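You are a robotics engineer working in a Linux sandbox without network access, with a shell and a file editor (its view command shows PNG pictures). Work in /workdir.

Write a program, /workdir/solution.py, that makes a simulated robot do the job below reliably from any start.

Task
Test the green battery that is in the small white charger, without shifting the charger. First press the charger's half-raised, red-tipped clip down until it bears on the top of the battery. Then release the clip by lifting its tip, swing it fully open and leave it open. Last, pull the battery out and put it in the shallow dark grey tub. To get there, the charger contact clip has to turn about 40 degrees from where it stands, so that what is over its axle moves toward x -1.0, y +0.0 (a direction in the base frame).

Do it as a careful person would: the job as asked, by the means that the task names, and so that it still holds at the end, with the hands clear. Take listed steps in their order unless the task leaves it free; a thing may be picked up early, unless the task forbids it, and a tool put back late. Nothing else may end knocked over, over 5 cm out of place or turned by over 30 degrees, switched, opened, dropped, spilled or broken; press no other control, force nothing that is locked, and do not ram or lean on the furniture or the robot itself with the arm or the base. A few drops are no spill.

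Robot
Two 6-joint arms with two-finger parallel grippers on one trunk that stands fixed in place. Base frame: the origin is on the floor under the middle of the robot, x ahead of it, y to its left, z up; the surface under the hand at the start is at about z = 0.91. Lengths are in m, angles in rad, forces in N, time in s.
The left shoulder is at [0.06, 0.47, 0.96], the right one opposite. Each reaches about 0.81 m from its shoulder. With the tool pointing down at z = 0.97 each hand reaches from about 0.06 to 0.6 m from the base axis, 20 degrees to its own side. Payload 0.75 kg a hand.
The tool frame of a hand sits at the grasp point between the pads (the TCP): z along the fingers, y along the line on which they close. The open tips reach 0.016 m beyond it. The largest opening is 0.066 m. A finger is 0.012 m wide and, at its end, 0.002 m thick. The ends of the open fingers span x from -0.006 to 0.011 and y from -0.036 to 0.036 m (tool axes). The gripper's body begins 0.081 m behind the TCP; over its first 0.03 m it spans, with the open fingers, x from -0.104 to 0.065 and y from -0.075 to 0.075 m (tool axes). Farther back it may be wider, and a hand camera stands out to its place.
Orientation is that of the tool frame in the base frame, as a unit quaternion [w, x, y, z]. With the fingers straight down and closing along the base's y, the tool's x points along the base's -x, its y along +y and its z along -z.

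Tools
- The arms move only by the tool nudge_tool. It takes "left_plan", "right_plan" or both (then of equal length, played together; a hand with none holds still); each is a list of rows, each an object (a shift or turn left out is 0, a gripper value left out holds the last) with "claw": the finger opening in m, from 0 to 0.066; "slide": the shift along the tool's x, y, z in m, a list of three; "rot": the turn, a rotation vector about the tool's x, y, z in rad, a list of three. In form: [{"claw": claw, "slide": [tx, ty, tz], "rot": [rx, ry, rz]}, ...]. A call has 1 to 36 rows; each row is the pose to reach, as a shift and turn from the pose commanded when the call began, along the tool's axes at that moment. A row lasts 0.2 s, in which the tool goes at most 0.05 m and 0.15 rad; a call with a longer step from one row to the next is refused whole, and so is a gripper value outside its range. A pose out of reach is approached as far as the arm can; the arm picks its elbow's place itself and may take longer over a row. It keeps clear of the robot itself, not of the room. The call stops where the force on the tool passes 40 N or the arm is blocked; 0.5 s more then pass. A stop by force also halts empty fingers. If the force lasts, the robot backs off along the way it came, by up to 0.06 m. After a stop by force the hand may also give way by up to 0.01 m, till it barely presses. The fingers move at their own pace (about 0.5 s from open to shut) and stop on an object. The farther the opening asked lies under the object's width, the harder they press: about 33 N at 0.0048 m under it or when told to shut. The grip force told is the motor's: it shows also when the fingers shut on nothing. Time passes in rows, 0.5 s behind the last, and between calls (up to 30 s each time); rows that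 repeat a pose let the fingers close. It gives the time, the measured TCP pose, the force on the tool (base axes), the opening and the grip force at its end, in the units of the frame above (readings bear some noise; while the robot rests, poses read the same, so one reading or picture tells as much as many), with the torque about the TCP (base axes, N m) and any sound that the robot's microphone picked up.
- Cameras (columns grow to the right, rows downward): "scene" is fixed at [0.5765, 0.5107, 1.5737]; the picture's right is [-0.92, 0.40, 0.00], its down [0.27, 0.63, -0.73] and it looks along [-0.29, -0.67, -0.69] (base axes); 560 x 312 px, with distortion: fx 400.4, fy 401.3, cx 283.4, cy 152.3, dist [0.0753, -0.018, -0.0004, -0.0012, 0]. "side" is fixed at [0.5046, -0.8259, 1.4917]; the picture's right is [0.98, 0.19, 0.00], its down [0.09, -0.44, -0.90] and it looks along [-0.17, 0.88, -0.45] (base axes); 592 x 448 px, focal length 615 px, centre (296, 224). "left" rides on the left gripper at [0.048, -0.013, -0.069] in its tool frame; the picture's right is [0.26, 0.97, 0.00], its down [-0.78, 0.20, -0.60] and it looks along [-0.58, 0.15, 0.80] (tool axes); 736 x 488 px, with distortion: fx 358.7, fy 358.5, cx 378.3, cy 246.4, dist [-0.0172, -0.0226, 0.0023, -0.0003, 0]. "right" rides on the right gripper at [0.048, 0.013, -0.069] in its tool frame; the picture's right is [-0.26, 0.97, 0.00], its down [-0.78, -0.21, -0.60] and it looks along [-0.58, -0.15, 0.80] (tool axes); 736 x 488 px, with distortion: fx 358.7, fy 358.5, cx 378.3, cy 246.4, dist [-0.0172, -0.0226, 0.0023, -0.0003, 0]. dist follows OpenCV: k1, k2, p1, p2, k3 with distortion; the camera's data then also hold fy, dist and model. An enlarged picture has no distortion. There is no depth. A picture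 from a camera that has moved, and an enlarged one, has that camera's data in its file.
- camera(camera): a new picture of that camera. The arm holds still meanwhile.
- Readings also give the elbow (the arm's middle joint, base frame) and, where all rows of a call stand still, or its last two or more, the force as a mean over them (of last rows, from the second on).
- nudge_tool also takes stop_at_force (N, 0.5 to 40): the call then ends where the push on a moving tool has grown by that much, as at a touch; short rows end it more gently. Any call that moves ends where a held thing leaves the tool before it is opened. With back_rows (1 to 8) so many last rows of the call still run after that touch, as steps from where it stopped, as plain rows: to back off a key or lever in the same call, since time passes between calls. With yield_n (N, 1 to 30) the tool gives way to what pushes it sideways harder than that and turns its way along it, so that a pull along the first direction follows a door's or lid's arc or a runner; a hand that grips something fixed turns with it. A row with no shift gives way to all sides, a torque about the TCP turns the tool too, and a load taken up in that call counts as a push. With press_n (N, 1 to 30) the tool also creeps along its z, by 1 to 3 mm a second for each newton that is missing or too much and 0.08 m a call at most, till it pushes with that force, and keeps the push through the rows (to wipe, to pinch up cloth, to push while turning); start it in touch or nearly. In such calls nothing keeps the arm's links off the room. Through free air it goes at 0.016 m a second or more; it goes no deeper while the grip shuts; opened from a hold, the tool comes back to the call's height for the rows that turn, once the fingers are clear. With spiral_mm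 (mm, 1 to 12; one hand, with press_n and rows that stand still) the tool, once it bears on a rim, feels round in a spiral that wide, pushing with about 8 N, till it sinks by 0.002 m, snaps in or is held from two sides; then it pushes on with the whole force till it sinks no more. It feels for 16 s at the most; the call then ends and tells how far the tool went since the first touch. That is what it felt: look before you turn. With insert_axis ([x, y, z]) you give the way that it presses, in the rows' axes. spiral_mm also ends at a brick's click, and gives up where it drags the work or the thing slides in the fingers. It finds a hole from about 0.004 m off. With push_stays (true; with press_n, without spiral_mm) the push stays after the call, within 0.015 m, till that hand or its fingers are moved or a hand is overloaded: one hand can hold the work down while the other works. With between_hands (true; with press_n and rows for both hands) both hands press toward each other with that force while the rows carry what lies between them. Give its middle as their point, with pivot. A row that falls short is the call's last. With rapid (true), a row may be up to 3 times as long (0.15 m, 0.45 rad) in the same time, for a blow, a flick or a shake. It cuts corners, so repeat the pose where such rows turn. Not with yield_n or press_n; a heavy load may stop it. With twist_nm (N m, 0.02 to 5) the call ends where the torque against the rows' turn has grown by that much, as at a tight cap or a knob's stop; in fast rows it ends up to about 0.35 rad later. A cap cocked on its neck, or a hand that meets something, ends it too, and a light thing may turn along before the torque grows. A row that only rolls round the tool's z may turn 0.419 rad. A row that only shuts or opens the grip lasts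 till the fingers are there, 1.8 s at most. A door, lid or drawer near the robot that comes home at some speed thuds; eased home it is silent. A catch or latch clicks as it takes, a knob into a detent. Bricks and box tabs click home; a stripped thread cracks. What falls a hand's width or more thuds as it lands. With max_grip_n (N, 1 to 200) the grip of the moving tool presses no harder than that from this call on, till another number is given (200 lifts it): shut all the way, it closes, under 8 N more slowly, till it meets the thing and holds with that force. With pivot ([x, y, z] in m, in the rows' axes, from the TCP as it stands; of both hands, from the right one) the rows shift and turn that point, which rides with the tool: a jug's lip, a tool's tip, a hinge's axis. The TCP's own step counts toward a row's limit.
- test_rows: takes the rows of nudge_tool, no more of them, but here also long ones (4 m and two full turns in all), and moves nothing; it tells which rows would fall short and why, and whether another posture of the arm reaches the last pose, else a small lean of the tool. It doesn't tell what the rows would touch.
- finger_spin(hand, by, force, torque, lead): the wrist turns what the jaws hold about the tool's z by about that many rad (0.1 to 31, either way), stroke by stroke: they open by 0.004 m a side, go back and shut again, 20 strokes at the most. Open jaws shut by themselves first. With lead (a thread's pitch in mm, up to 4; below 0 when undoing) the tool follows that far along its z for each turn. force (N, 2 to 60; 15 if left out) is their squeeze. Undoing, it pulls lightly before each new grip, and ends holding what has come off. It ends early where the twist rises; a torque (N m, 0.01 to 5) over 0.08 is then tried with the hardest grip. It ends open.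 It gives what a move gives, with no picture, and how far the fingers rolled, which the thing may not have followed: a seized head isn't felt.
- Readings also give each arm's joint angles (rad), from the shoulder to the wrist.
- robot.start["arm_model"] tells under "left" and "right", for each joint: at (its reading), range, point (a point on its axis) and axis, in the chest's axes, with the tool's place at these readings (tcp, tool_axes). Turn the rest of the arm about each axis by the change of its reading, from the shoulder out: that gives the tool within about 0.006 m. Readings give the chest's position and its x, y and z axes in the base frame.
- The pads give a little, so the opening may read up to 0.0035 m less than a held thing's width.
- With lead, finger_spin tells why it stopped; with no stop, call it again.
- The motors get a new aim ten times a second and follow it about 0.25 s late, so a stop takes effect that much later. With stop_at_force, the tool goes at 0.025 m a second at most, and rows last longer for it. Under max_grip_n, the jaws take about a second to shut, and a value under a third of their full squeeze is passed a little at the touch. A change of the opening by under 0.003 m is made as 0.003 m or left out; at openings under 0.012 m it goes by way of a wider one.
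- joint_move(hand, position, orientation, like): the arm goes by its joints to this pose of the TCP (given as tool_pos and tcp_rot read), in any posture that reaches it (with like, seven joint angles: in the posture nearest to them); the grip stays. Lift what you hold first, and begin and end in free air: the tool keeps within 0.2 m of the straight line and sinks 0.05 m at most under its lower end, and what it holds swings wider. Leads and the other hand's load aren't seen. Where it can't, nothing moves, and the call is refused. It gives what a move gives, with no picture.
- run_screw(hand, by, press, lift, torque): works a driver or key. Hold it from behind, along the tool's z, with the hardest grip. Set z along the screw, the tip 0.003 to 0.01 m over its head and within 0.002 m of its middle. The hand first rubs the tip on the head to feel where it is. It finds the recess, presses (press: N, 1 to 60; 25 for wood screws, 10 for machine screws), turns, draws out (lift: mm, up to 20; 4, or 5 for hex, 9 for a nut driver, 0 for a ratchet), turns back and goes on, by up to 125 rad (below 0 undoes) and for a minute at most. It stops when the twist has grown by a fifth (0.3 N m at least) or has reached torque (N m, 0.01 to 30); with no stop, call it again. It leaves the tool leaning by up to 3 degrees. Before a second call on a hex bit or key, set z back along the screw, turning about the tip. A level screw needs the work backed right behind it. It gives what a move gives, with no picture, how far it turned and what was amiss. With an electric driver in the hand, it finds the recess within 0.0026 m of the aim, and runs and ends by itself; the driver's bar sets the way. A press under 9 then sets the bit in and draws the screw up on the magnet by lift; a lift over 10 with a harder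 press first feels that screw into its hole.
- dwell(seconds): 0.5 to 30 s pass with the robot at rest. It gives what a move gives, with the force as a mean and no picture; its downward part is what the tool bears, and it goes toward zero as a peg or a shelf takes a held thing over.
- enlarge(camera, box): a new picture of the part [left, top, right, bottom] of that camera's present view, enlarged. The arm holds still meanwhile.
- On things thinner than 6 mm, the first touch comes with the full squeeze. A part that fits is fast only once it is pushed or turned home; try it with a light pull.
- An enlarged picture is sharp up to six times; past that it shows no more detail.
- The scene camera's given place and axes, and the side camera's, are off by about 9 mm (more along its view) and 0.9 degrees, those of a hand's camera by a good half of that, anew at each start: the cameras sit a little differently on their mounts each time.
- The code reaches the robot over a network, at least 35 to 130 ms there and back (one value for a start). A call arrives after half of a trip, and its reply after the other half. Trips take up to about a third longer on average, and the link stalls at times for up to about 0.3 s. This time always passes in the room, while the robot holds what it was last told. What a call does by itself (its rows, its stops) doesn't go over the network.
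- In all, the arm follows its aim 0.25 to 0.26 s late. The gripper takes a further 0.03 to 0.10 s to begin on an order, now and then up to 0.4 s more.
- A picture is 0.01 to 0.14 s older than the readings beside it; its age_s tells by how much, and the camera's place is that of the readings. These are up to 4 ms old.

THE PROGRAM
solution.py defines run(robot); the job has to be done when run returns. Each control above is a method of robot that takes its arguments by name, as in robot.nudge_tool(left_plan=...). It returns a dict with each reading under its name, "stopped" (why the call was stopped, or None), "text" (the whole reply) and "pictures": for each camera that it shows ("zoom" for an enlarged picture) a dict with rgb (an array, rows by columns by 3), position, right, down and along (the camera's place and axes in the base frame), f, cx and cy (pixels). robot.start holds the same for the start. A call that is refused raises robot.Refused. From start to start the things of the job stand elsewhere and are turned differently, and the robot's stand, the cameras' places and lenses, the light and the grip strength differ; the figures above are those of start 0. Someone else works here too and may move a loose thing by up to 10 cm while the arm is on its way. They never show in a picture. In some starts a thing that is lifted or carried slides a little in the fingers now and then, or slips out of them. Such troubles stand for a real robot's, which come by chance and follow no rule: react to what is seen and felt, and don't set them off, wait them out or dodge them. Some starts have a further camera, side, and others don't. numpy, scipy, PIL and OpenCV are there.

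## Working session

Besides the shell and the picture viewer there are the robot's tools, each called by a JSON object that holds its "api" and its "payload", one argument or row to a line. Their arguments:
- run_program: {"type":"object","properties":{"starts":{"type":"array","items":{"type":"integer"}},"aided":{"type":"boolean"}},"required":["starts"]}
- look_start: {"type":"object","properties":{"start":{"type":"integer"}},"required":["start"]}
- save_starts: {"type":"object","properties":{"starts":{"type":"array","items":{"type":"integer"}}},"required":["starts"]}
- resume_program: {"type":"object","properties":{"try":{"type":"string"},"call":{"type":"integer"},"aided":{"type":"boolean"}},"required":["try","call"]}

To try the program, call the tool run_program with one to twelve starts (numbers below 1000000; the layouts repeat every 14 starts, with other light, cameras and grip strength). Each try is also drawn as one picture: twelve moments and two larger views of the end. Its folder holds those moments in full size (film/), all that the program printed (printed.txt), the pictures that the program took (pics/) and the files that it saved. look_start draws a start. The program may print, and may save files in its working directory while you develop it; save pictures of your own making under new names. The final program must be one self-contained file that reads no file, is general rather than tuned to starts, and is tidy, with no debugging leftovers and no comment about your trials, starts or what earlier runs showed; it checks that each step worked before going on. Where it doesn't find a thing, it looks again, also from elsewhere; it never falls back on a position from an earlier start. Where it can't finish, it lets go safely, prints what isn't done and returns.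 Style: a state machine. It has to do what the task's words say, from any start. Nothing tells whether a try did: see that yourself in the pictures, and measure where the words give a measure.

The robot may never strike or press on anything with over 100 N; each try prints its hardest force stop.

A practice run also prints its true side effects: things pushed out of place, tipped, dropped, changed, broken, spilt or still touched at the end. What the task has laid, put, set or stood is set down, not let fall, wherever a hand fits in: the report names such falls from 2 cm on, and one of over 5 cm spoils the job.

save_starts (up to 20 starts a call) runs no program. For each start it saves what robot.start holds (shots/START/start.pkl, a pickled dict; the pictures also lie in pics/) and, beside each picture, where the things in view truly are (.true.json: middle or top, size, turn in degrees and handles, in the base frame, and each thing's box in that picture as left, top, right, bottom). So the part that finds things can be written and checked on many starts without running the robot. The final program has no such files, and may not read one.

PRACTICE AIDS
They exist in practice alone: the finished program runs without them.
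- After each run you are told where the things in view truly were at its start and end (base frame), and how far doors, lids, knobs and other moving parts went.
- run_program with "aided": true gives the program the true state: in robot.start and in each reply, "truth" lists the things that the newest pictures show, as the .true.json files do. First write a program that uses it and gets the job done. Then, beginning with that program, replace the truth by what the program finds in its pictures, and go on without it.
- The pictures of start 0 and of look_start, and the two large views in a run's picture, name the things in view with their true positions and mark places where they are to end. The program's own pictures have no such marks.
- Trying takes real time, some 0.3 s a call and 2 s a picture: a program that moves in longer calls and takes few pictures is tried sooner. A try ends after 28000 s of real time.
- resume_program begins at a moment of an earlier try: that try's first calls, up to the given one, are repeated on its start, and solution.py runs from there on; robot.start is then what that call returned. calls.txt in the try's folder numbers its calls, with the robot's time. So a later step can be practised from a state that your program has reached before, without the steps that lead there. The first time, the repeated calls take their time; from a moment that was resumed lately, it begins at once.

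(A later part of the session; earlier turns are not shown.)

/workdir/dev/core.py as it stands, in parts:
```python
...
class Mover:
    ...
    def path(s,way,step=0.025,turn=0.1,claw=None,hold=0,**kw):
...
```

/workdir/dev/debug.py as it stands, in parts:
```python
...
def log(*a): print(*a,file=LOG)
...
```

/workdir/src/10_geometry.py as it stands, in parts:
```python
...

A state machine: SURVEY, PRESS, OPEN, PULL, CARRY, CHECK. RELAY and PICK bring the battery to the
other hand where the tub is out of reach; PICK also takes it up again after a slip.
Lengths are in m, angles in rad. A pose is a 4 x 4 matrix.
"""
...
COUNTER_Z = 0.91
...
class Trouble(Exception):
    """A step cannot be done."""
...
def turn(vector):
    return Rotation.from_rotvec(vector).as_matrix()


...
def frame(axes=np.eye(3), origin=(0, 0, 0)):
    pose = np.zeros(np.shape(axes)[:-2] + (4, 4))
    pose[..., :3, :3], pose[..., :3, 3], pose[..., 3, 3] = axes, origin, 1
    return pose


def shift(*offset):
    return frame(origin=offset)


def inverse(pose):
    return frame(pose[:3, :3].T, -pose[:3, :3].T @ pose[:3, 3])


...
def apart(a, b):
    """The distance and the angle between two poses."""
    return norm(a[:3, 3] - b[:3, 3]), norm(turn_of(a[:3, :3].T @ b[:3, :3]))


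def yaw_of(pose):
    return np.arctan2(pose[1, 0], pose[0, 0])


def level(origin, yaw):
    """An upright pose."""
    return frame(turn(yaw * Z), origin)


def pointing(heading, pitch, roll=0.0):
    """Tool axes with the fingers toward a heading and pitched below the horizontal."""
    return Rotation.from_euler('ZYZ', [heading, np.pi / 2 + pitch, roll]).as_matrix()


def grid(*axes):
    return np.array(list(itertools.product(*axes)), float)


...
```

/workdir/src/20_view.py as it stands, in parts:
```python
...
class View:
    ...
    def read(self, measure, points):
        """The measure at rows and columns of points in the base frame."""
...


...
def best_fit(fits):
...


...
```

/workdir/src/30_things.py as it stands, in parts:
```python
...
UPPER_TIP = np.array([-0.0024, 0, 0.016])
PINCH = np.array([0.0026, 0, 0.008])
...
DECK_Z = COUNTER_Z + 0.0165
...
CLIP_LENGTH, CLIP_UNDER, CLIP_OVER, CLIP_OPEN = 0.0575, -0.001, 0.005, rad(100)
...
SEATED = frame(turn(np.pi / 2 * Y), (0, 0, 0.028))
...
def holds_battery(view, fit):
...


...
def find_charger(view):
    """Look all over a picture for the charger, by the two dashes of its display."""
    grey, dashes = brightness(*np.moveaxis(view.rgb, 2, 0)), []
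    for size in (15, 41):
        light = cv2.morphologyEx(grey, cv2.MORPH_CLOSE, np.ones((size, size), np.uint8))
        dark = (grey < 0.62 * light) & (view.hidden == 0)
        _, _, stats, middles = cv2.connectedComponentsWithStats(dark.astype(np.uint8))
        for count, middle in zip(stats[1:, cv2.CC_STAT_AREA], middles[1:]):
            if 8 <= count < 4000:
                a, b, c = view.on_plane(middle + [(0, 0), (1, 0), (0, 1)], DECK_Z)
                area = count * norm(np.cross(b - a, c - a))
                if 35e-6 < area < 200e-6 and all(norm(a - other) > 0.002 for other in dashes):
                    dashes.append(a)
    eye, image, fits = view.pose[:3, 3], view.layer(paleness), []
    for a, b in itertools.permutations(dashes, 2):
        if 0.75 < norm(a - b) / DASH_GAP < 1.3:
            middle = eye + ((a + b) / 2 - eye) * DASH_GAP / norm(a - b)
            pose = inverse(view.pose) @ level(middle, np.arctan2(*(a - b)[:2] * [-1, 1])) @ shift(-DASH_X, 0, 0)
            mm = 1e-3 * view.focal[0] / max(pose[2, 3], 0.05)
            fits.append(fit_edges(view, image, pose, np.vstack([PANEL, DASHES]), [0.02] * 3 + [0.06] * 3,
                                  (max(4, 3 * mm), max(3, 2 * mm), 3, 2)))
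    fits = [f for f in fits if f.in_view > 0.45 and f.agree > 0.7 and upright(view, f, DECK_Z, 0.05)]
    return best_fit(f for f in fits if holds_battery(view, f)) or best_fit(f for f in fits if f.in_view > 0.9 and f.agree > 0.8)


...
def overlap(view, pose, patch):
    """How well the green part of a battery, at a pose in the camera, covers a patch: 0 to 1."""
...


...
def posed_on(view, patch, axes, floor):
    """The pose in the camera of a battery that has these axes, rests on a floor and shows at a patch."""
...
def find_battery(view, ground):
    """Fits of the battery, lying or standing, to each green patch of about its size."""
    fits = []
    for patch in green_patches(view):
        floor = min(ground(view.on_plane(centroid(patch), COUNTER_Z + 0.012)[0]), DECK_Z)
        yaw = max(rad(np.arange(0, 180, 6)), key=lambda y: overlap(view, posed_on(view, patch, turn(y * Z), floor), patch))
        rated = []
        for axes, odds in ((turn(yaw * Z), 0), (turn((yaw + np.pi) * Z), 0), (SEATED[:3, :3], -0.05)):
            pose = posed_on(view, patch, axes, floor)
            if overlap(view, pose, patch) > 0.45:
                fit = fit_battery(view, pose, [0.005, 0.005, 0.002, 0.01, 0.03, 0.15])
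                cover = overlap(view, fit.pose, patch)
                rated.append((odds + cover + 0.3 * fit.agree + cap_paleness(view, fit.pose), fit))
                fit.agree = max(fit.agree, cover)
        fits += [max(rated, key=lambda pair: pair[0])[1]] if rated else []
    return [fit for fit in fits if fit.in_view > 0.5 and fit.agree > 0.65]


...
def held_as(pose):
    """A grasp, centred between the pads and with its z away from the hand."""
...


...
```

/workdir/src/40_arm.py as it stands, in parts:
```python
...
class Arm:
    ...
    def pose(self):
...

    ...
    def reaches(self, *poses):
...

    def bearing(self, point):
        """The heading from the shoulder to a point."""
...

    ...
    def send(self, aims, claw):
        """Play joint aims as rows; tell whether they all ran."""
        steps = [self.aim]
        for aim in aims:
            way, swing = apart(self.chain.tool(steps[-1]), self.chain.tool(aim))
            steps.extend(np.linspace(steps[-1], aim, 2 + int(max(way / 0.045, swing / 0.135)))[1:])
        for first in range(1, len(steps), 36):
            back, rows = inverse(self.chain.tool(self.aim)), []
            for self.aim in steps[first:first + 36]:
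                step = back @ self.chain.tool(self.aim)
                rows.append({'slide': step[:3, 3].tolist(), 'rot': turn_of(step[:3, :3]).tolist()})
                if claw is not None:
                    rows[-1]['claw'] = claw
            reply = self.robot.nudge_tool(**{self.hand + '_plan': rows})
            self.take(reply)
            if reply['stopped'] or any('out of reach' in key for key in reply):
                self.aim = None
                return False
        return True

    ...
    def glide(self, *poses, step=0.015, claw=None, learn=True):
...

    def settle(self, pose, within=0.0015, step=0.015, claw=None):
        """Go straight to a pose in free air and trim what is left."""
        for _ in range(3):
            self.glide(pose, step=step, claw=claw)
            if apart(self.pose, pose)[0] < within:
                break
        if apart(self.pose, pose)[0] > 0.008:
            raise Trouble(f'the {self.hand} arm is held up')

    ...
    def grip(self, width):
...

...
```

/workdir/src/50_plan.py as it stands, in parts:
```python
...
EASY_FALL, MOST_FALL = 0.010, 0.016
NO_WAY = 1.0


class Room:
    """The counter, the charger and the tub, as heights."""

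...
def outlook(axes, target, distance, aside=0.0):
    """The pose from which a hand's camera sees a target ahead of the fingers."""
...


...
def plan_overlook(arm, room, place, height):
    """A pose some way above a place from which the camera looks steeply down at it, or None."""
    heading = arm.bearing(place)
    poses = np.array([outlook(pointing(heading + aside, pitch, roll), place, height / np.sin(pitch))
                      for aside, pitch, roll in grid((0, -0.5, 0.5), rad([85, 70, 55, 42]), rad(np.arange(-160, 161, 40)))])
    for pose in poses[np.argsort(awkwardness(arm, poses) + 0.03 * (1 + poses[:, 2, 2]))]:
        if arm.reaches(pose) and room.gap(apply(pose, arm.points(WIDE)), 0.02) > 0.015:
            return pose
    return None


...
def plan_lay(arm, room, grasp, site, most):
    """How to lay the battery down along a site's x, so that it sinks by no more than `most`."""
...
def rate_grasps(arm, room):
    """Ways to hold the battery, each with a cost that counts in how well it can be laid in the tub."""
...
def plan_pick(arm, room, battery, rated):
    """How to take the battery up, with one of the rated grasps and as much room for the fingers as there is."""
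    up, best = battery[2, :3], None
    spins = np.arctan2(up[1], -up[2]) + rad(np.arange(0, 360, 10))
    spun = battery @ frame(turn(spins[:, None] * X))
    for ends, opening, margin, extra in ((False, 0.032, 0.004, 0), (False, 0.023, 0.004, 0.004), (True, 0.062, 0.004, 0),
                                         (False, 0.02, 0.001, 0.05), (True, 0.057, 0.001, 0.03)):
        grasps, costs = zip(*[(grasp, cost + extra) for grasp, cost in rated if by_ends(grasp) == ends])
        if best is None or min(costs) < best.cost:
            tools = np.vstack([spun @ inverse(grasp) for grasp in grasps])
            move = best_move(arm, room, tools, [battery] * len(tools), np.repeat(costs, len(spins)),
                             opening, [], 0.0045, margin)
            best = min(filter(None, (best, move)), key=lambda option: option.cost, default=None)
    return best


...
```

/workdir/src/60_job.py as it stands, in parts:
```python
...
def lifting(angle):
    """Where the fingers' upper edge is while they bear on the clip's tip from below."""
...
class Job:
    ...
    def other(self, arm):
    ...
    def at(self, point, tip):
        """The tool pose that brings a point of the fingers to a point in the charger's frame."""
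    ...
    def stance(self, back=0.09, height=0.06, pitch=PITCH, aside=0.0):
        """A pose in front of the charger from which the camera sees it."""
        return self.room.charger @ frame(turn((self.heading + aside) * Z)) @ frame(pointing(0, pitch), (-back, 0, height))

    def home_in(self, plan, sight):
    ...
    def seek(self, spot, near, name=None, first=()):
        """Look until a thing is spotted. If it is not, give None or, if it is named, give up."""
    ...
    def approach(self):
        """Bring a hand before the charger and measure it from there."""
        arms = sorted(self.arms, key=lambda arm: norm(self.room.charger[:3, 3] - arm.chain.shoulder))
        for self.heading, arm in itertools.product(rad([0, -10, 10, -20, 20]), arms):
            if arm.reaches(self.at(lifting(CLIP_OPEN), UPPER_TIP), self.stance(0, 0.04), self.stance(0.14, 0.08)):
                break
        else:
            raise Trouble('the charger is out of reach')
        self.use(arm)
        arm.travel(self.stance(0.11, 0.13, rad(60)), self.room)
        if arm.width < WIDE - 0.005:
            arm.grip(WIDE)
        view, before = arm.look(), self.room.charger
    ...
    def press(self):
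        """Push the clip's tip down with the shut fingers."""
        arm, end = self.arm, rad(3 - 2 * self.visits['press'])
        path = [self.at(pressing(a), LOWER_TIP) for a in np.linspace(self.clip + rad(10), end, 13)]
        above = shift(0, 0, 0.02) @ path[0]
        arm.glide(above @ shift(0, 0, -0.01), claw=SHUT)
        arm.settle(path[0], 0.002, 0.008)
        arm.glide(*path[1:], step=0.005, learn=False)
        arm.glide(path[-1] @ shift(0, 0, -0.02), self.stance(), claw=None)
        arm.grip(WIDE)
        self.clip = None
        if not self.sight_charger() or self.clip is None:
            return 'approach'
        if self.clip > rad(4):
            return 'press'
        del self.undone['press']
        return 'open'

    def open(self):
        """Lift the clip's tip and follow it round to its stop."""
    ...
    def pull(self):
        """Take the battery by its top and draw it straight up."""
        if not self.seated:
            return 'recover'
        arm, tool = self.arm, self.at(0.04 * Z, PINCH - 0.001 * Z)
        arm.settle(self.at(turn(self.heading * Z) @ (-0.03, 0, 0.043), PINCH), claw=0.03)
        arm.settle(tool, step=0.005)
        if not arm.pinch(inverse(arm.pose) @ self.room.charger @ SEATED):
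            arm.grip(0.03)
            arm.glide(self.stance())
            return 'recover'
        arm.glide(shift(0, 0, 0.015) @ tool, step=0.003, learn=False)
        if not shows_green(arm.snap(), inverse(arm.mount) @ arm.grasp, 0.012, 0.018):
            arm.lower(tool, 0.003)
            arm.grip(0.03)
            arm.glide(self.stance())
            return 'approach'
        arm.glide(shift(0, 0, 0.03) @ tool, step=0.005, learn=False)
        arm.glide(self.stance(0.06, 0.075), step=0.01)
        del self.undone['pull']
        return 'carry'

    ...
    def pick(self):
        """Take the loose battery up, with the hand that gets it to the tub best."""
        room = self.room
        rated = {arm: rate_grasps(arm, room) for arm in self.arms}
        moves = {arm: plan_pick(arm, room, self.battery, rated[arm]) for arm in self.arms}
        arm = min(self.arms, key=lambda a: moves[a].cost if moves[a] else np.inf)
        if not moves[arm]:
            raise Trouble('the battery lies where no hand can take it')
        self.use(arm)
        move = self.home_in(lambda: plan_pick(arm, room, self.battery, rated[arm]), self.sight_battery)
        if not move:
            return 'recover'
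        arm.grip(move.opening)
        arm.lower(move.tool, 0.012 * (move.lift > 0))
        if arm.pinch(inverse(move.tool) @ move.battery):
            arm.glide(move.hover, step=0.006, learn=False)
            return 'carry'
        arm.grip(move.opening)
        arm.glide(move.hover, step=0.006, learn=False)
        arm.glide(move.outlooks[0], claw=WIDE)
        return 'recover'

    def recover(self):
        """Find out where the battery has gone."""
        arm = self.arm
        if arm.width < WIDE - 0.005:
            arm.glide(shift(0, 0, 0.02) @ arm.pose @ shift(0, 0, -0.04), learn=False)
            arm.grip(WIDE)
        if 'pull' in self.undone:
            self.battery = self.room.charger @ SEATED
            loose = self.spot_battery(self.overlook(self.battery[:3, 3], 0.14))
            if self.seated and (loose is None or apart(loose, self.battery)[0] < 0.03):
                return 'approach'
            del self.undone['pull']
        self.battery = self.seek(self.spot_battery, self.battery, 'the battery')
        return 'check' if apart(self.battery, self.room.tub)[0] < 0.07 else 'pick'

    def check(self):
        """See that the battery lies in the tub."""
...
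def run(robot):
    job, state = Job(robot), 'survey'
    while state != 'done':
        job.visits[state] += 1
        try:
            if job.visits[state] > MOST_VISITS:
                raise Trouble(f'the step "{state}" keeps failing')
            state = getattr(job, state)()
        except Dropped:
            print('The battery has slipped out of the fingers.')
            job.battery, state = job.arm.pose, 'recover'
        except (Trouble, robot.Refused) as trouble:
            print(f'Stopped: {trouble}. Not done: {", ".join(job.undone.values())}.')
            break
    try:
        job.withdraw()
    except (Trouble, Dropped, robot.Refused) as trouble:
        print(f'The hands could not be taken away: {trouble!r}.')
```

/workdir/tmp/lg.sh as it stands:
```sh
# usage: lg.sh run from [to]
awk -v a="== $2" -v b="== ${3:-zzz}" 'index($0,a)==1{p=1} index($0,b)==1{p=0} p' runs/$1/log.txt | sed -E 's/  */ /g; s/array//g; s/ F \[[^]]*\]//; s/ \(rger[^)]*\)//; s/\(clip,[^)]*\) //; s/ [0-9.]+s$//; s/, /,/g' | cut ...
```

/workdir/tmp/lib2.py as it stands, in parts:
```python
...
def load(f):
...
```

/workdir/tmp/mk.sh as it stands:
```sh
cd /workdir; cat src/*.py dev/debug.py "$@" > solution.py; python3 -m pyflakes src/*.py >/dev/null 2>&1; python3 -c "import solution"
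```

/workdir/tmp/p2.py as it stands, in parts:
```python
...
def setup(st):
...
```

View /workdir/runs/028_start439/film.png

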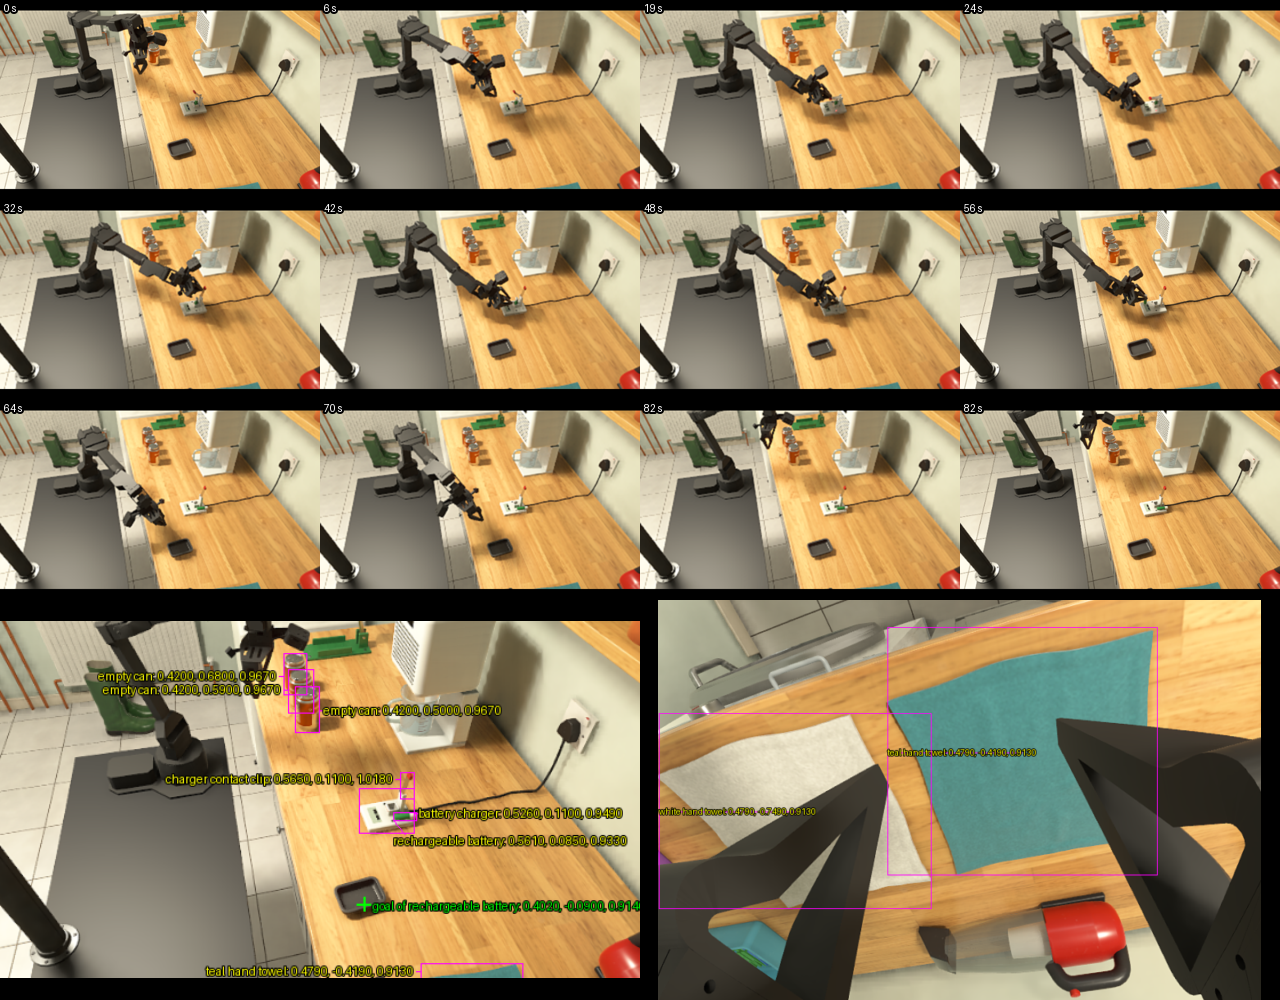

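View /workdir/runs/028_start445/film.png

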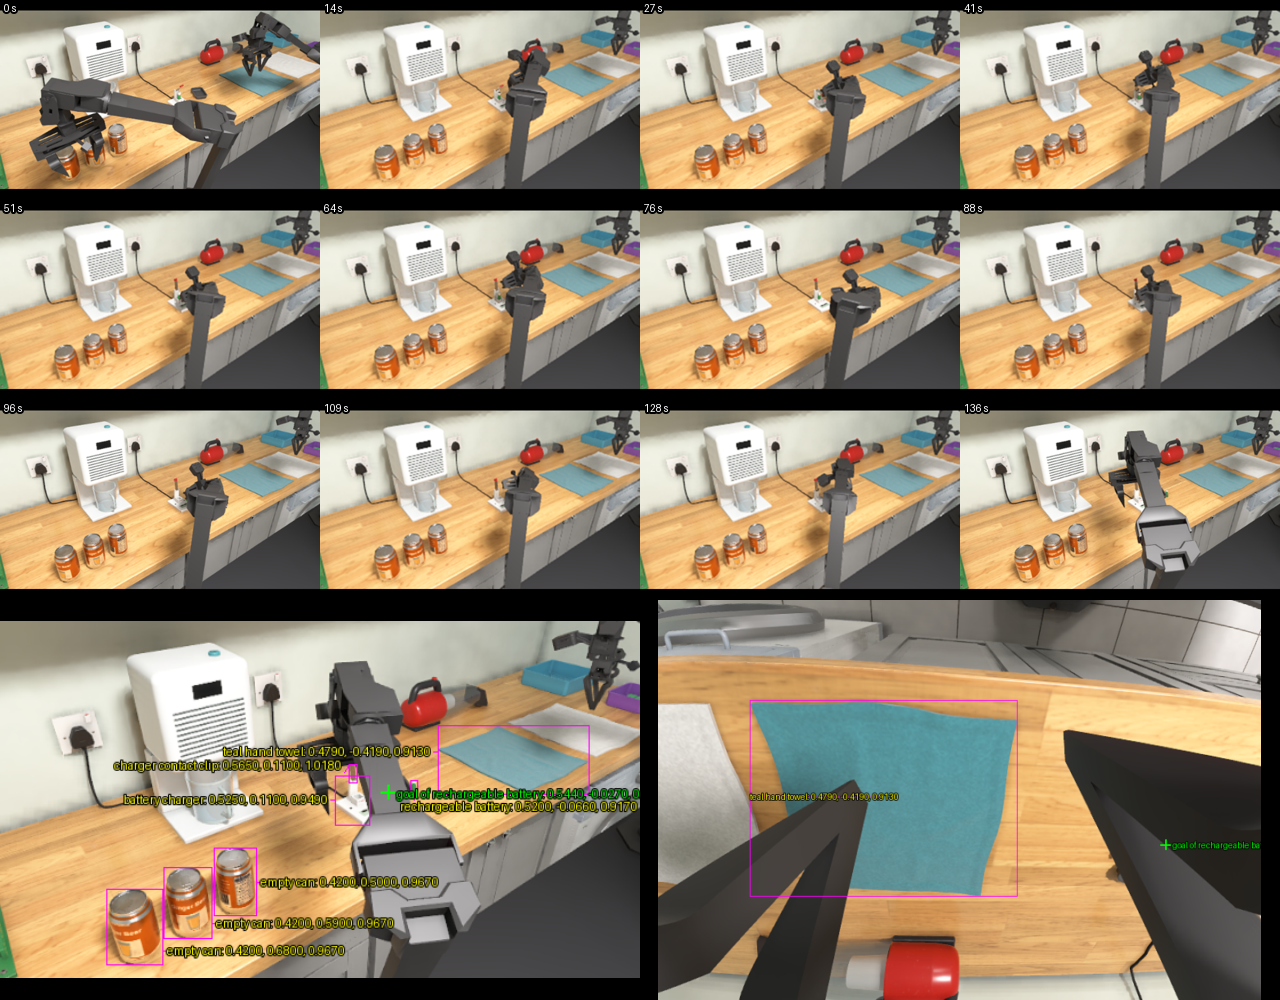

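```bash
cd /workdir; sh tmp/lg.sh 028_start439 carry; echo; sh tmp/lg.sh 028_start445 check; cat tmp/p7.py tmp/p8.py
```

```text
== carry left 56.3
 pic 33 scene (tery,[0.483,0.109,0.986],1,90.0) (tub*,[0.402,-0.09,0.914],None,5.0)
 pic 34 side (tery,[0.483,0.109,0.986],1,89.0) (tub*,[0.402,-0.09,0.914],None,5.0)
 find_tub ((1.0,1.0),([ 0.398,-0.071,0.904]))
 find_tub None
 plan (([ 0.379,-0.075,0.933]),'z',([ 0.47,-0.17,-0.86]),'x',([0.87,0.22,0.44]),'lift',6.1,'cost',12.7,'open',0.021,'str',0.95)
 DROP 14 33
== recover left 65.6
 l t 68.2 4 to [0.332 0.003 1.042] err [-1.3 0.8 -0.5] w 0.0 
 grip 0.066 0.0657 0.0
 l t 72.0 6 to [0.325 0.052 1.102] err [-1.5 1.3 1. ] w 0.0657 
 pic 41 left (tery,[0.561,0.085,0.933],90,-95.0) (tub*,[0.402,-0.09,0.914],None,5.0)
 find_battery []
 pic 42 scene (tery,[0.561,0.085,0.933],90,-95.0) (tub*,[0.402,-0.09,0.914],None,5.0)
 pic 43 side (tery,[0.561,0.085,0.933],90,-95.0) (tub*,[0.402,-0.09,0.914],None,5.0)
 find_battery [((1.0,1.0),([0.553,0.102,0.934]),-0.01)]
 find_battery []
== pick left 72.0
== withdraw left 72.0
 l t 81.9 25 to [0.28 0.35 1.155] err [ 0.7 -1.2 2.7] w 0.0657 

== check left 125.5
 l t 128.4 9 to [ 0.49 -0.001 1.005] err [ 0.4 -1.7 -0.9] w 0.0656 
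 pic 67 left (tery,[0.52,-0.066,0.917],90,46.0) (tub*,[0.544,-0.027,0.914],None,-24.0)
 track_tub (0.95,0.98)
 located [ 0.5409 -0.0324 0.91 ] yaw 158.3 rise -1.1 lean [-0.8 3.4 3.1]
 find_battery [((1.0,0.89),([ 0.518,-0.072,0.917]),0.04)]
== pick left 128.4
== withdraw left 128.4
 l t 135.7 19 to [0.28 0.35 1.161] err [ 0.3 3.1 -0.7] w 0.0656 
import sys; sys.path.insert(0,'tmp')
import p2
from multiprocessing import Pool
SRC=open('src/50_plan.py').read()
VAR={'now':[], 'along':[("(-0.012, 0, 0.012))]","(-0.02, -0.012, 0, 0.012, 0.02))]")]}
VAR['along+margin']=VAR['along']+[("tips), 0.004)","tips), 0.004 if load else 0.001)")]
VAR['along+margin+open']=VAR['along+margin']+[("(False, 0.023, 0.004)","(False, 0.020, 0.004)")]
VAR['margin']=VAR['along+margin'][1:]
def one(a):
    st,var=a; s=SRC
    for o,n in VAR[var]: assert o in s; s=s.replace(o,n)
    exec(s,p2.__dict__); globals().update({k:v for k,v in p2.__dict__.items() if not k.startswith('__')})
    job=setup(st); room=job.room; rng=np.random.default_rng(st)
    rated={a:rate_grasps(a,room) for a in job.arms}
    n=np.zeros(2,int); bad=np.zeros(2,int)
    while n.sum()<150:
        k=int(rng.random()<.5); c=(room.tub,room.charger)[k]
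        p=c[:3,3]+np.r_[rng.uniform(-.1,.1,2),0]; B=room.rested(level(p,rng.uniform(0,6.28)))
        pts=apply(B,BATTERY_POINTS)
        if room.gap(pts,0)<-.001 or abs(room.ground(apply(B,[-.02*X,.02*X]))-room.ground(B[:3,3])).max()>.001 or p[0]<room.charger[0,3]-.24: continue
        if room.in_tub(B) or (k and p[0]>c[0,3]) or (not k and room.gap(pts,.015)>-.001): continue
        n[k]+=1
        bad[k]+=not any(plan_pick(a,room,B,rated[a]) for a in job.arms)
    return np.r_[bad,n]
if __name__=='__main__':
    with Pool(2) as P:
        for var in VAR:
            R=P.map(one,[(st,var) for st in (0,2,5,8,10,12)]); print(var,sum(R))
import sys; sys.path.insert(0,'tmp')
from p2 import *
from multiprocessing import Pool
job=setup(2); room=job.room; rated={a:rate_grasps(a,room) for a in job.arms}; room.tub=room.charger=None
def row(x):
    return '%.2f '%x+' '.join('%2d'%sum(any(plan_pick(a,room,room.rested(level((x,y,0),rad(w))),rated[a]) for a in job.arms) for w in range(0,180,15)) for y in np.arange(.24,-.25,-.04))
if __name__=='__main__': print('\n'.join(Pool(2).map(row,np.arange(.32,.69,.03))))
```

```bash
cd /workdir; cat tmp/p2.py; python3 - <<'E'
import json,pickle,numpy as np
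for st in range(14):
    T=json.load(open(f'shots/{st}/pics/000_scene.true.json'))['things']
    S=pickle.load(open(f'shots/{st}/start.pkl','rb'))
    g=lambda n:[t for t in T if t['name']==n]
    c=g('battery charger'); t=g('battery tub'); k=g('charger contact clip')
    print(st,[ (x.get('centre',x.get('top')),x.get('yaw')) for x in c+t],[x.get('now') for x in k],S['chest position'],np.round(S['chest axes'][0],2),S['left_tool_pos'],S['right_tool_pos'],list(S['pictures']))
E
```

```text
import sys; sys.path.insert(0,'tmp')
from lib2 import *
for f in sorted(glob.glob('src/[456]*.py')): exec(open(f).read())
class R: pass
def setup(st):
    r=R(); r.start=pickle.load(open(f'shots/{st}/start.pkl','rb'))
    T=json.load(open(f'shots/{st}/pics/000_scene.true.json'))['things']
    b=[t for t in T if t['name']=='rechargeable battery'][0]['centre']; t=[t for t in T if t['name']=='battery tub' and 'top' in t][0]
    job=Job(r); job.room.charger=level((*b[:2],DECK_Z),0); job.room.tub=level((*t['top'][:2],COUNTER_Z),rad(t['yaw']))
    return job
if __name__=='__main__':
  for st in map(int,sys.argv[1:]):
    job=setup(st); room=job.room
    print(st,job.robot.start['chest position'],job.arms[0].chain.shoulder,job.arms[0].chain.lengths,job.cameras)
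    for v in job.first_views:
        for x in np.arange(0.35,0.6,0.03):
            print('   %.2f '%x+''.join('#' if not room.is_free(np.array([x,y,COUNTER_Z]),.06) else 'o' if is_bare(v,np.array([x-.015,y,COUNTER_Z]),room.charger) else '.' for y in np.arange(0.21,-0.22,-0.03)))
        print()
0 [([0.525, 0.16, 0.949], -90.0), ([0.506, -0.104, 0.914], -14.0)] [45.0] [0.0001, -0.0, 0.96] [1. 0. 0.] [0.2777, 0.2199, 1.1406] [0.3007, -0.4705, 1.1582] ['scene', 'right', 'left', 'side']
1 [([0.575, 0.16, 0.949], -90.0), ([0.4, 0.014, 0.914], 71.0), ([0.4, 0.014, 0.92], 71.0)] [45.0] [-0.0001, -0.0, 0.96] [1. 0. 0.] [0.298, 0.1925, 1.1399] [0.3005, -0.4697, 1.1579] ['scene', 'right', 'left', 'side']
2 [([0.525, 0.11, 0.949], -90.0), ([0.408, -0.194, 0.914], 18.0), ([0.408, -0.194, 0.92], 18.0)] [45.0] [0.0001, -0.0001, 0.9601] [1. 0. 0.] [0.3025, 0.1845, 1.1404] [0.3002, -0.4703, 1.1582] ['scene', 'right', 'left', 'side']
3 [([0.525, 0.11, 0.949], -90.0), ([0.43, -0.189, 0.914], -108.0), ([0.43, -0.189, 0.92], -108.0)] [45.0] [-0.0001, -0.0001, 0.96] [1. 0. 0.] [0.3056, 0.1799, 1.1406] [0.2824, -0.0682, 1.1385] ['scene', 'right', 'left', 'side']
4 [([0.525, 0.06, 0.949], -90.0), ([0.513, -0.193, 0.914], -113.0), ([0.513, -0.193, 0.92], -113.0)] [45.0] [0.0001, 0.0001, 0.9599] [1. 0. 0.] [0.2594, 0.1301, 1.14] [0.2701, -0.1061, 1.1393] ['scene', 'right', 'left', 'side']
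5 [([0.525, 0.11, 0.949], -90.0), ([0.402, -0.09, 0.914], 5.0), ([0.402, -0.09, 0.92], 5.0)] [45.0] [-0.0001, -0.0001, 0.9599] [1. 0. 0.] [0.2976, 0.1931, 1.1402] [0.2822, -0.0694, 1.1389] ['scene', 'right', 'left', 'side']
6 [([0.575, 0.16, 0.949], -90.0), ([0.611, -0.047, 0.914], 115.0)] [45.0] [-0.0001, -0.0001, 0.9599] [1. 0. 0.] [0.2935, 0.1982, 1.14] [0.3007, -0.4698, 1.1583] ['scene', 'right', 'left', 'side']
7 [([0.525, -0.09, 0.949], -90.0), ([0.365, -0.224, 0.914], 118.0), ([0.365, -0.224, 0.92], 118.0)] [45.0] [0.0001, -0.0, 0.9599] [1. 0. 0.] [0.2806, 0.0755, 1.1394] [0.2763, -0.2219, 1.177] ['scene', 'right', 'left', 'side']
8 [([0.525, 0.11, 0.949], -90.0), ([0.462, -0.019, 0.914], -20.0), ([0.462, -0.019, 0.92], -20.0)] [45.0] [-0.0001, 0.0001, 0.96] [1. 0. 0.] [0.2831, 0.2133, 1.1408] [0.2845, -0.0597, 1.1383] ['scene', 'right', 'left', 'side']
9 [([0.525, 0.11, 0.949], -90.0), ([0.512, -0.154, 0.914], -105.0), ([0.512, -0.154, 0.92], -105.0)] [45.0] [-0.0002, -0.0001, 0.9599] [1. 0. 0.] [0.2889, 0.2057, 1.1409] [0.2806, -0.0745, 1.1389] ['scene', 'right', 'left', 'side']
10 [([0.525, 0.16, 0.949], -90.0), ([0.356, 0.077, 0.914], 129.0), ([0.356, 0.077, 0.92], 129.0)] [45.0] [-0.0, -0.0, 0.96] [1. 0. 0.] [0.3018, 0.2897, 1.1409] [0.3006, -0.4699, 1.1579] ['scene', 'right', 'left', 'side']
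11 [([0.525, 0.11, 0.949], -90.0), ([0.543, -0.03, 0.914], -25.0), ([0.543, -0.03, 0.92], -25.0)] [45.0] [0.0001, 0.0002, 0.9601] [1. 0. 0.] [0.2816, 0.2143, 1.1621] [0.3007, -0.4702, 1.1576] ['scene', 'right', 'left', 'side']
12 [([0.525, 0.06, 0.949], -90.0), ([0.407, -0.036, 0.914], 94.0), ([0.407, -0.036, 0.92], 94.0)] [45.0] [0.0, -0.0001, 0.9599] [1. 0. 0.] [0.2625, 0.124, 1.1396] [0.2721, -0.1015, 1.1393] ['scene', 'right', 'left', 'side']
13 [([0.575, 0.16, 0.949], -90.0), ([0.506, 0.048, 0.914], -20.0), ([0.506, 0.048, 0.92], -20.0)] [45.0] [-0.0002, -0.0001, 0.96] [1. 0. 0.] [0.2933, 0.1992, 1.1721] [0.3004, -0.4702, 1.1584] ['scene', 'right', 'left', 'side']
```

```bash
cd /workdir; cat > tmp/p9.py <<'E'
import sys; sys.path.insert(0,'tmp')
from p2 import *
from multiprocessing import Pool
job=setup(2); room=job.room
def one(seed):
    rng=np.random.default_rng(seed)
    c=np.array([rng.choice([.54,.54,.59]),rng.choice([.16,.11,.06,.01,-.04,-.09,.21]),DECK_Z])
    t=c+[rng.uniform(-.2,.04),rng.uniform(-.32,-.08),0]; t[2]=COUNTER_Z
    if norm((t-c)[:2])<.13: return None
    room.charger=level(c,0); room.tub=level(t,rng.uniform(0,np.pi))
    arms = sorted(job.arms, key=lambda arm: norm(c - arm.chain.shoulder))
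    for job.heading, arm in itertools.product(rad([0, -10, 10, -20, 20]), arms):
        if arm.reaches(job.at(lifting(CLIP_OPEN), UPPER_TIP), job.stance(0, 0.04), job.stance(0.14, 0.08)): break
    else: return (seed,'noreach',c.round(3))
    tool=job.at(0.04*Z,PINCH-0.001*Z); g=held_as(inverse(tool)@room.charger@SEATED)
    if plan_lay(arm,room,g,room.tub,EASY_FALL): return (seed,'direct')
    n=[sum(cost<NO_WAY for _,cost in rate_grasps(a,room)) for a in (arm,job.other(arm))]
    if n[1]>0: return (seed,'relay')
    return (seed,'FAIL',n,bool(plan_lay(arm,room,g,room.tub,MOST_FALL)),c.round(3),t.round(3),round(np.degrees(yaw_of(room.tub))))
if __name__=='__main__':
    R=[r for r in Pool(2).map(one,range(400)) if r]
    print(collections.Counter(r[1] for r in R))
    for r in R:
        if r[1] not in('direct','relay'): print(r)
E
time python3 tmp/p9.py
```

```text
Counter({'direct': 238, 'relay': 126})
real	3m14.547s
user	5m21.380s
sys	0m20.571s
```

```bash
cd /workdir; time python3 tmp/p8.py; python3 - <<'E'
import glob,re,numpy as np
# how often/how far was a battery laid on the counter moved before the pick?
n=m=0
for f in sorted(glob.glob('runs/0[12]*_start*/log.txt')):
    run=f.split('/')[1]
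    if int(run[:3])<14 or int(run[:3])>25: continue
    L=open(f).read()
    if '== relay' not in L or '== pick' not in L: continue
    a=L[L.index('== relay'):]; i=a.index('== pick')
    before=re.findall(r'\(tery,\[([-\d.]+),([-\d.]+),([-\d.]+)\],(\d+),([-\d.]+)',a[:i]); rest=a[i:]; j=rest.find('== carry'); after=re.findall(r'\(tery,\[([-\d.]+),([-\d.]+),([-\d.]+)\],(\d+),([-\d.]+)',rest[:j] if j>0 else rest)
    if not before or not after: continue
    b=np.array(before[-1],float); c=np.array(after[-1],float); d=np.linalg.norm((b-c)[:2]); n+=1
    if d>.015: m+=1; print(run,b,c,round(d,3))
print(n,m)
E
```

```text
0.32 12 12 12 12 12 12 12 12 12 12 12 12 12
0.35 12 12 12 12 12 12 12 12 12 12 12 12 12
0.38 12 12 12 12 12 12 12 12 12 12 12 12 12
0.41 12 12 12 12 12 12 12 12 12 12 12 12 12
0.44 12 12 12 12 12 12 12 12 12 12 12 12 12
0.47 12 12 12 12 12 12 12 12 12 12 12 12 12
0.50 12 12 12 12 12 12 12 12 12 12 12 12 12
0.53 12 12 12 12 12 12 12 12 12 12 12 12 12
0.56 12 12 12 12 12 12 12 12 12 12 12 12 12
0.59 12 12 12 12 12 12 10 12 12 12 12 12 12
0.62 12 12 12 12 12 10  4 10 12 12 12 12 12
0.65 12 12 12 12  9  2  0  2  9 12 12 12 12
0.68 12 12 11  8  1  0  0  0  1  8 11 12 12
015_start4 [ 4.13e-01 -5.80e-02  9.22e-01  9.00e+01 -1.62e+02] [ 3.75e-01 -1.17e-01  9.17e-01  9.00e+01 -1.63e+02] 0.07
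021_start324 [ 4.16e-01 -5.00e-02  9.23e-01  9.10e+01 -1.33e+02] [ 4.06e-01 -1.05e-01  9.17e-01  9.00e+01 -1.36e+02] 0.056
023_start408 [ 4.45e-01 -2.10e-02  9.21e-01  8.80e+01 -1.33e+02] [4.79e-01 2.40e-02 9.17e-01 9.00e+01 5.50e+01] 0.056
025_start408 [ 3.72e-01 -7.00e-02  9.21e-01  8.70e+01 -1.36e+02] [ 0.344 -0.116  0.917 90.    24.   ] 0.054
025_start409 [ 4.40e-01 -1.70e-02  9.21e-01  8.80e+01 -1.78e+02] [ 4.51e-01 -7.80e-02  9.17e-01  9.00e+01 -1.78e+02] 0.062
025_start415 [ 3.41e-01 -6.20e-02  9.21e-01  9.60e+01 -1.36e+02] [ 4.26e-01 -1.14e-01  9.17e-01  9.00e+01 -1.28e+02] 0.1
28 6
real	0m10.405s
user	0m15.360s
sys	0m0.408s
```

```bash
cd /workdir; cp -r src old/src_f; awk 'length>118{print FILENAME":"FNR": "length}' src/*.py; cat src/*.py > tmp/all.py; python3 - <<'E'
import ast,re,collections
s=open('/workdir/tmp/all.py').read(); t=ast.parse(s)
names=collections.Counter(re.findall(r'[A-Za-z_]\w*',s))
for n in ast.walk(t):
    if isinstance(n,(ast.FunctionDef,ast.ClassDef)) and names[n.name]<2: print('def',n.name)
    if isinstance(n,ast.Name) and isinstance(n.ctx,ast.Store) and names[n.id]<2: print('var',n.id)
    if isinstance(n,ast.Attribute) and isinstance(n.ctx,ast.Store) and names[n.attr]<2: print('attr',n.attr)
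for f in ast.walk(t):
    if isinstance(f,ast.FunctionDef):
        st={n.id for n in ast.walk(f) if isinstance(n,ast.Name) and isinstance(n.ctx,ast.Store)}|{a.arg for a in f.args.args}
        ld={n.id for n in ast.walk(f) if isinstance(n,ast.Name) and isinstance(n.ctx,ast.Load)}
        if st-ld-{'_','self'}: print(f.name,st-ld)
E
```

```text
src/30_things.py:115: 128
src/30_things.py:241: 123
src/50_plan.py:65: 124
src/50_plan.py:91: 119
src/50_plan.py:93: 119
src/50_plan.py:130: 121
src/60_job.py:61: 122
src/60_job.py:140: 119
def run
```

```bash
cd /workdir; python3 - <<'E'
def sub(f,*pairs):
    s=open(f).read()
    for o,n in pairs:
        assert s.count(o)==1,(f,o); s=s.replace(o,n)
    open(f,'w').write(s)
sub('src/10_geometry.py',('''A state machine: SURVEY, PRESS, OPEN, PULL, CARRY, CHECK. RELAY and PICK bring the battery to the
other hand where the tub is out of reach; PICK also takes it up again after a slip.
Lengths''','''A state machine: survey -> approach -> press -> open -> pull -> carry -> check.
Where the tub is out of the hand's reach, relay -> pick pass the battery to the other hand by way of
the counter. Where the battery is lost, recover -> pick find it and take it up again.

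Lengths'''))
sub('src/30_things.py',
('''    return best_fit(f for f in fits if holds_battery(view, f)) or best_fit(f for f in fits if f.in_view > 0.9 and f.agree > 0.8)
''','''    return (best_fit(f for f in fits if holds_battery(view, f))
            or best_fit(f for f in fits if f.in_view > 0.9 and f.agree > 0.8))
'''),
('''        yaw = max(rad(np.arange(0, 180, 6)), key=lambda y: overlap(view, posed_on(view, patch, turn(y * Z), floor), patch))
''','''        yaws = rad(np.arange(0, 180, 6))
        yaw = yaws[np.argmax([overlap(view, posed_on(view, patch, turn(y * Z), floor), patch) for y in yaws])]
'''))
sub('src/40_arm.py',
('''            for self.aim in steps[first:first + 36]:
                step = back @ self.chain.tool(self.aim)
''','''            for aim in steps[first:first + 36]:
                self.aim, step = aim, back @ self.chain.tool(aim)
'''),
('''    def settle(self, pose''','''    def back_off(self):
        self.glide(shift(0, 0, 0.02) @ self.pose @ shift(0, 0, -0.04), learn=False)

    def settle(self, pose'''))
sub('src/50_plan.py',
('''    heading = arm.bearing(place)
    poses = np.array([outlook(pointing(heading + aside, pitch, roll), place, height / np.sin(pitch))
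                      for aside, pitch, roll in grid((0, -0.5, 0.5), rad([85, 70, 55, 42]), rad(np.arange(-160, 161, 40)))])
''','''    ways = grid(arm.bearing(place) + np.array([0, -0.5, 0.5]), rad([85, 70, 55, 42]), rad(np.arange(-160, 161, 40)))
    poses = np.array([outlook(pointing(heading, pitch, roll), place, height / np.sin(pitch))
                      for heading, pitch, roll in ways])
'''),
('''    for ends, opening, margin, extra in ((False, 0.032, 0.004, 0), (False, 0.023, 0.004, 0.004), (True, 0.062, 0.004, 0),
                                         (False, 0.02, 0.001, 0.05), (True, 0.057, 0.001, 0.03)):
''','''    for ends, opening, margin, extra in PICK_WAYS:
'''),
('''NO_WAY = 1.0
''','''NO_WAY = 1.0
# Ways to pick: whether by the battery's ends, the opening, the room kept around the fingers, a cost.
PICK_WAYS = ((False, 0.032, 0.004, 0), (False, 0.023, 0.004, 0.004), (True, 0.062, 0.004, 0),
             (False, 0.02, 0.001, 0.05), (True, 0.057, 0.001, 0.03))
'''))
sub('src/60_job.py',
('''        return self.room.charger @ frame(turn((self.heading + aside) * Z)) @ frame(pointing(0, pitch), (-back, 0, height))
''','''        facing = self.room.charger @ frame(turn((self.heading + aside) * Z))
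        return facing @ frame(pointing(0, pitch), (-back, 0, height))
'''),
('''        for self.heading, arm in itertools.product(rad([0, -10, 10, -20, 20]), arms):
''','''        for heading, arm in itertools.product(rad([0, -10, 10, -20, 20]), arms):
            self.heading = heading
'''),
('self.stance(), claw=None)','self.stance())'),
('''            arm.glide(shift(0, 0, 0.02) @ arm.pose @ shift(0, 0, -0.04), learn=False)
''','''            arm.back_off()
'''),
('''        if not moves[arm]:
            raise Trouble('the battery lies where no hand can take it')
''','''        if not moves[arm]:
            before = self.battery
            self.battery = self.seek(self.spot_battery, before, 'the battery')
            if apart(before, self.battery)[0] < 0.002:
                raise Trouble('the battery lies where no hand can take it')
            return 'pick'
'''),
('''        arm = self.arm
        if arm.grasp is not None:
            sites''','''        arm = self.arm
        if 'pull' in self.undone and arm.grasp is not None:
            arm.grip(0.03)
        if self.undone and arm.pose[2, 3] < 1.05:
            arm.back_off()
        if arm.grasp is not None:
            sites'''),
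('''        except (Trouble, robot.Refused) as trouble:
            print(f'Stopped: {trouble}. Not done''','''        except Exception as trouble:
            print(f'Stopped: {trouble}. Not done'''),
('''    except (Trouble, Dropped, robot.Refused) as trouble:
''','''    except Exception as trouble:
'''))
E
awk 'length>120{print FILENAME":"FNR": "length}' src/*.py
cat > dev/noside.py <<'E'


# practice only: every other try goes without the side camera
import zlib
_run2=run
def run(robot):
    if zlib.crc32(robot.start['pictures']['scene']['rgb'].tobytes())%4:
        robot.start['pictures'].pop('side',None); print('no side camera')
    _run2(robot)
E
sh tmp/mk.sh dev/noside.py
```

```text
(no output)
```

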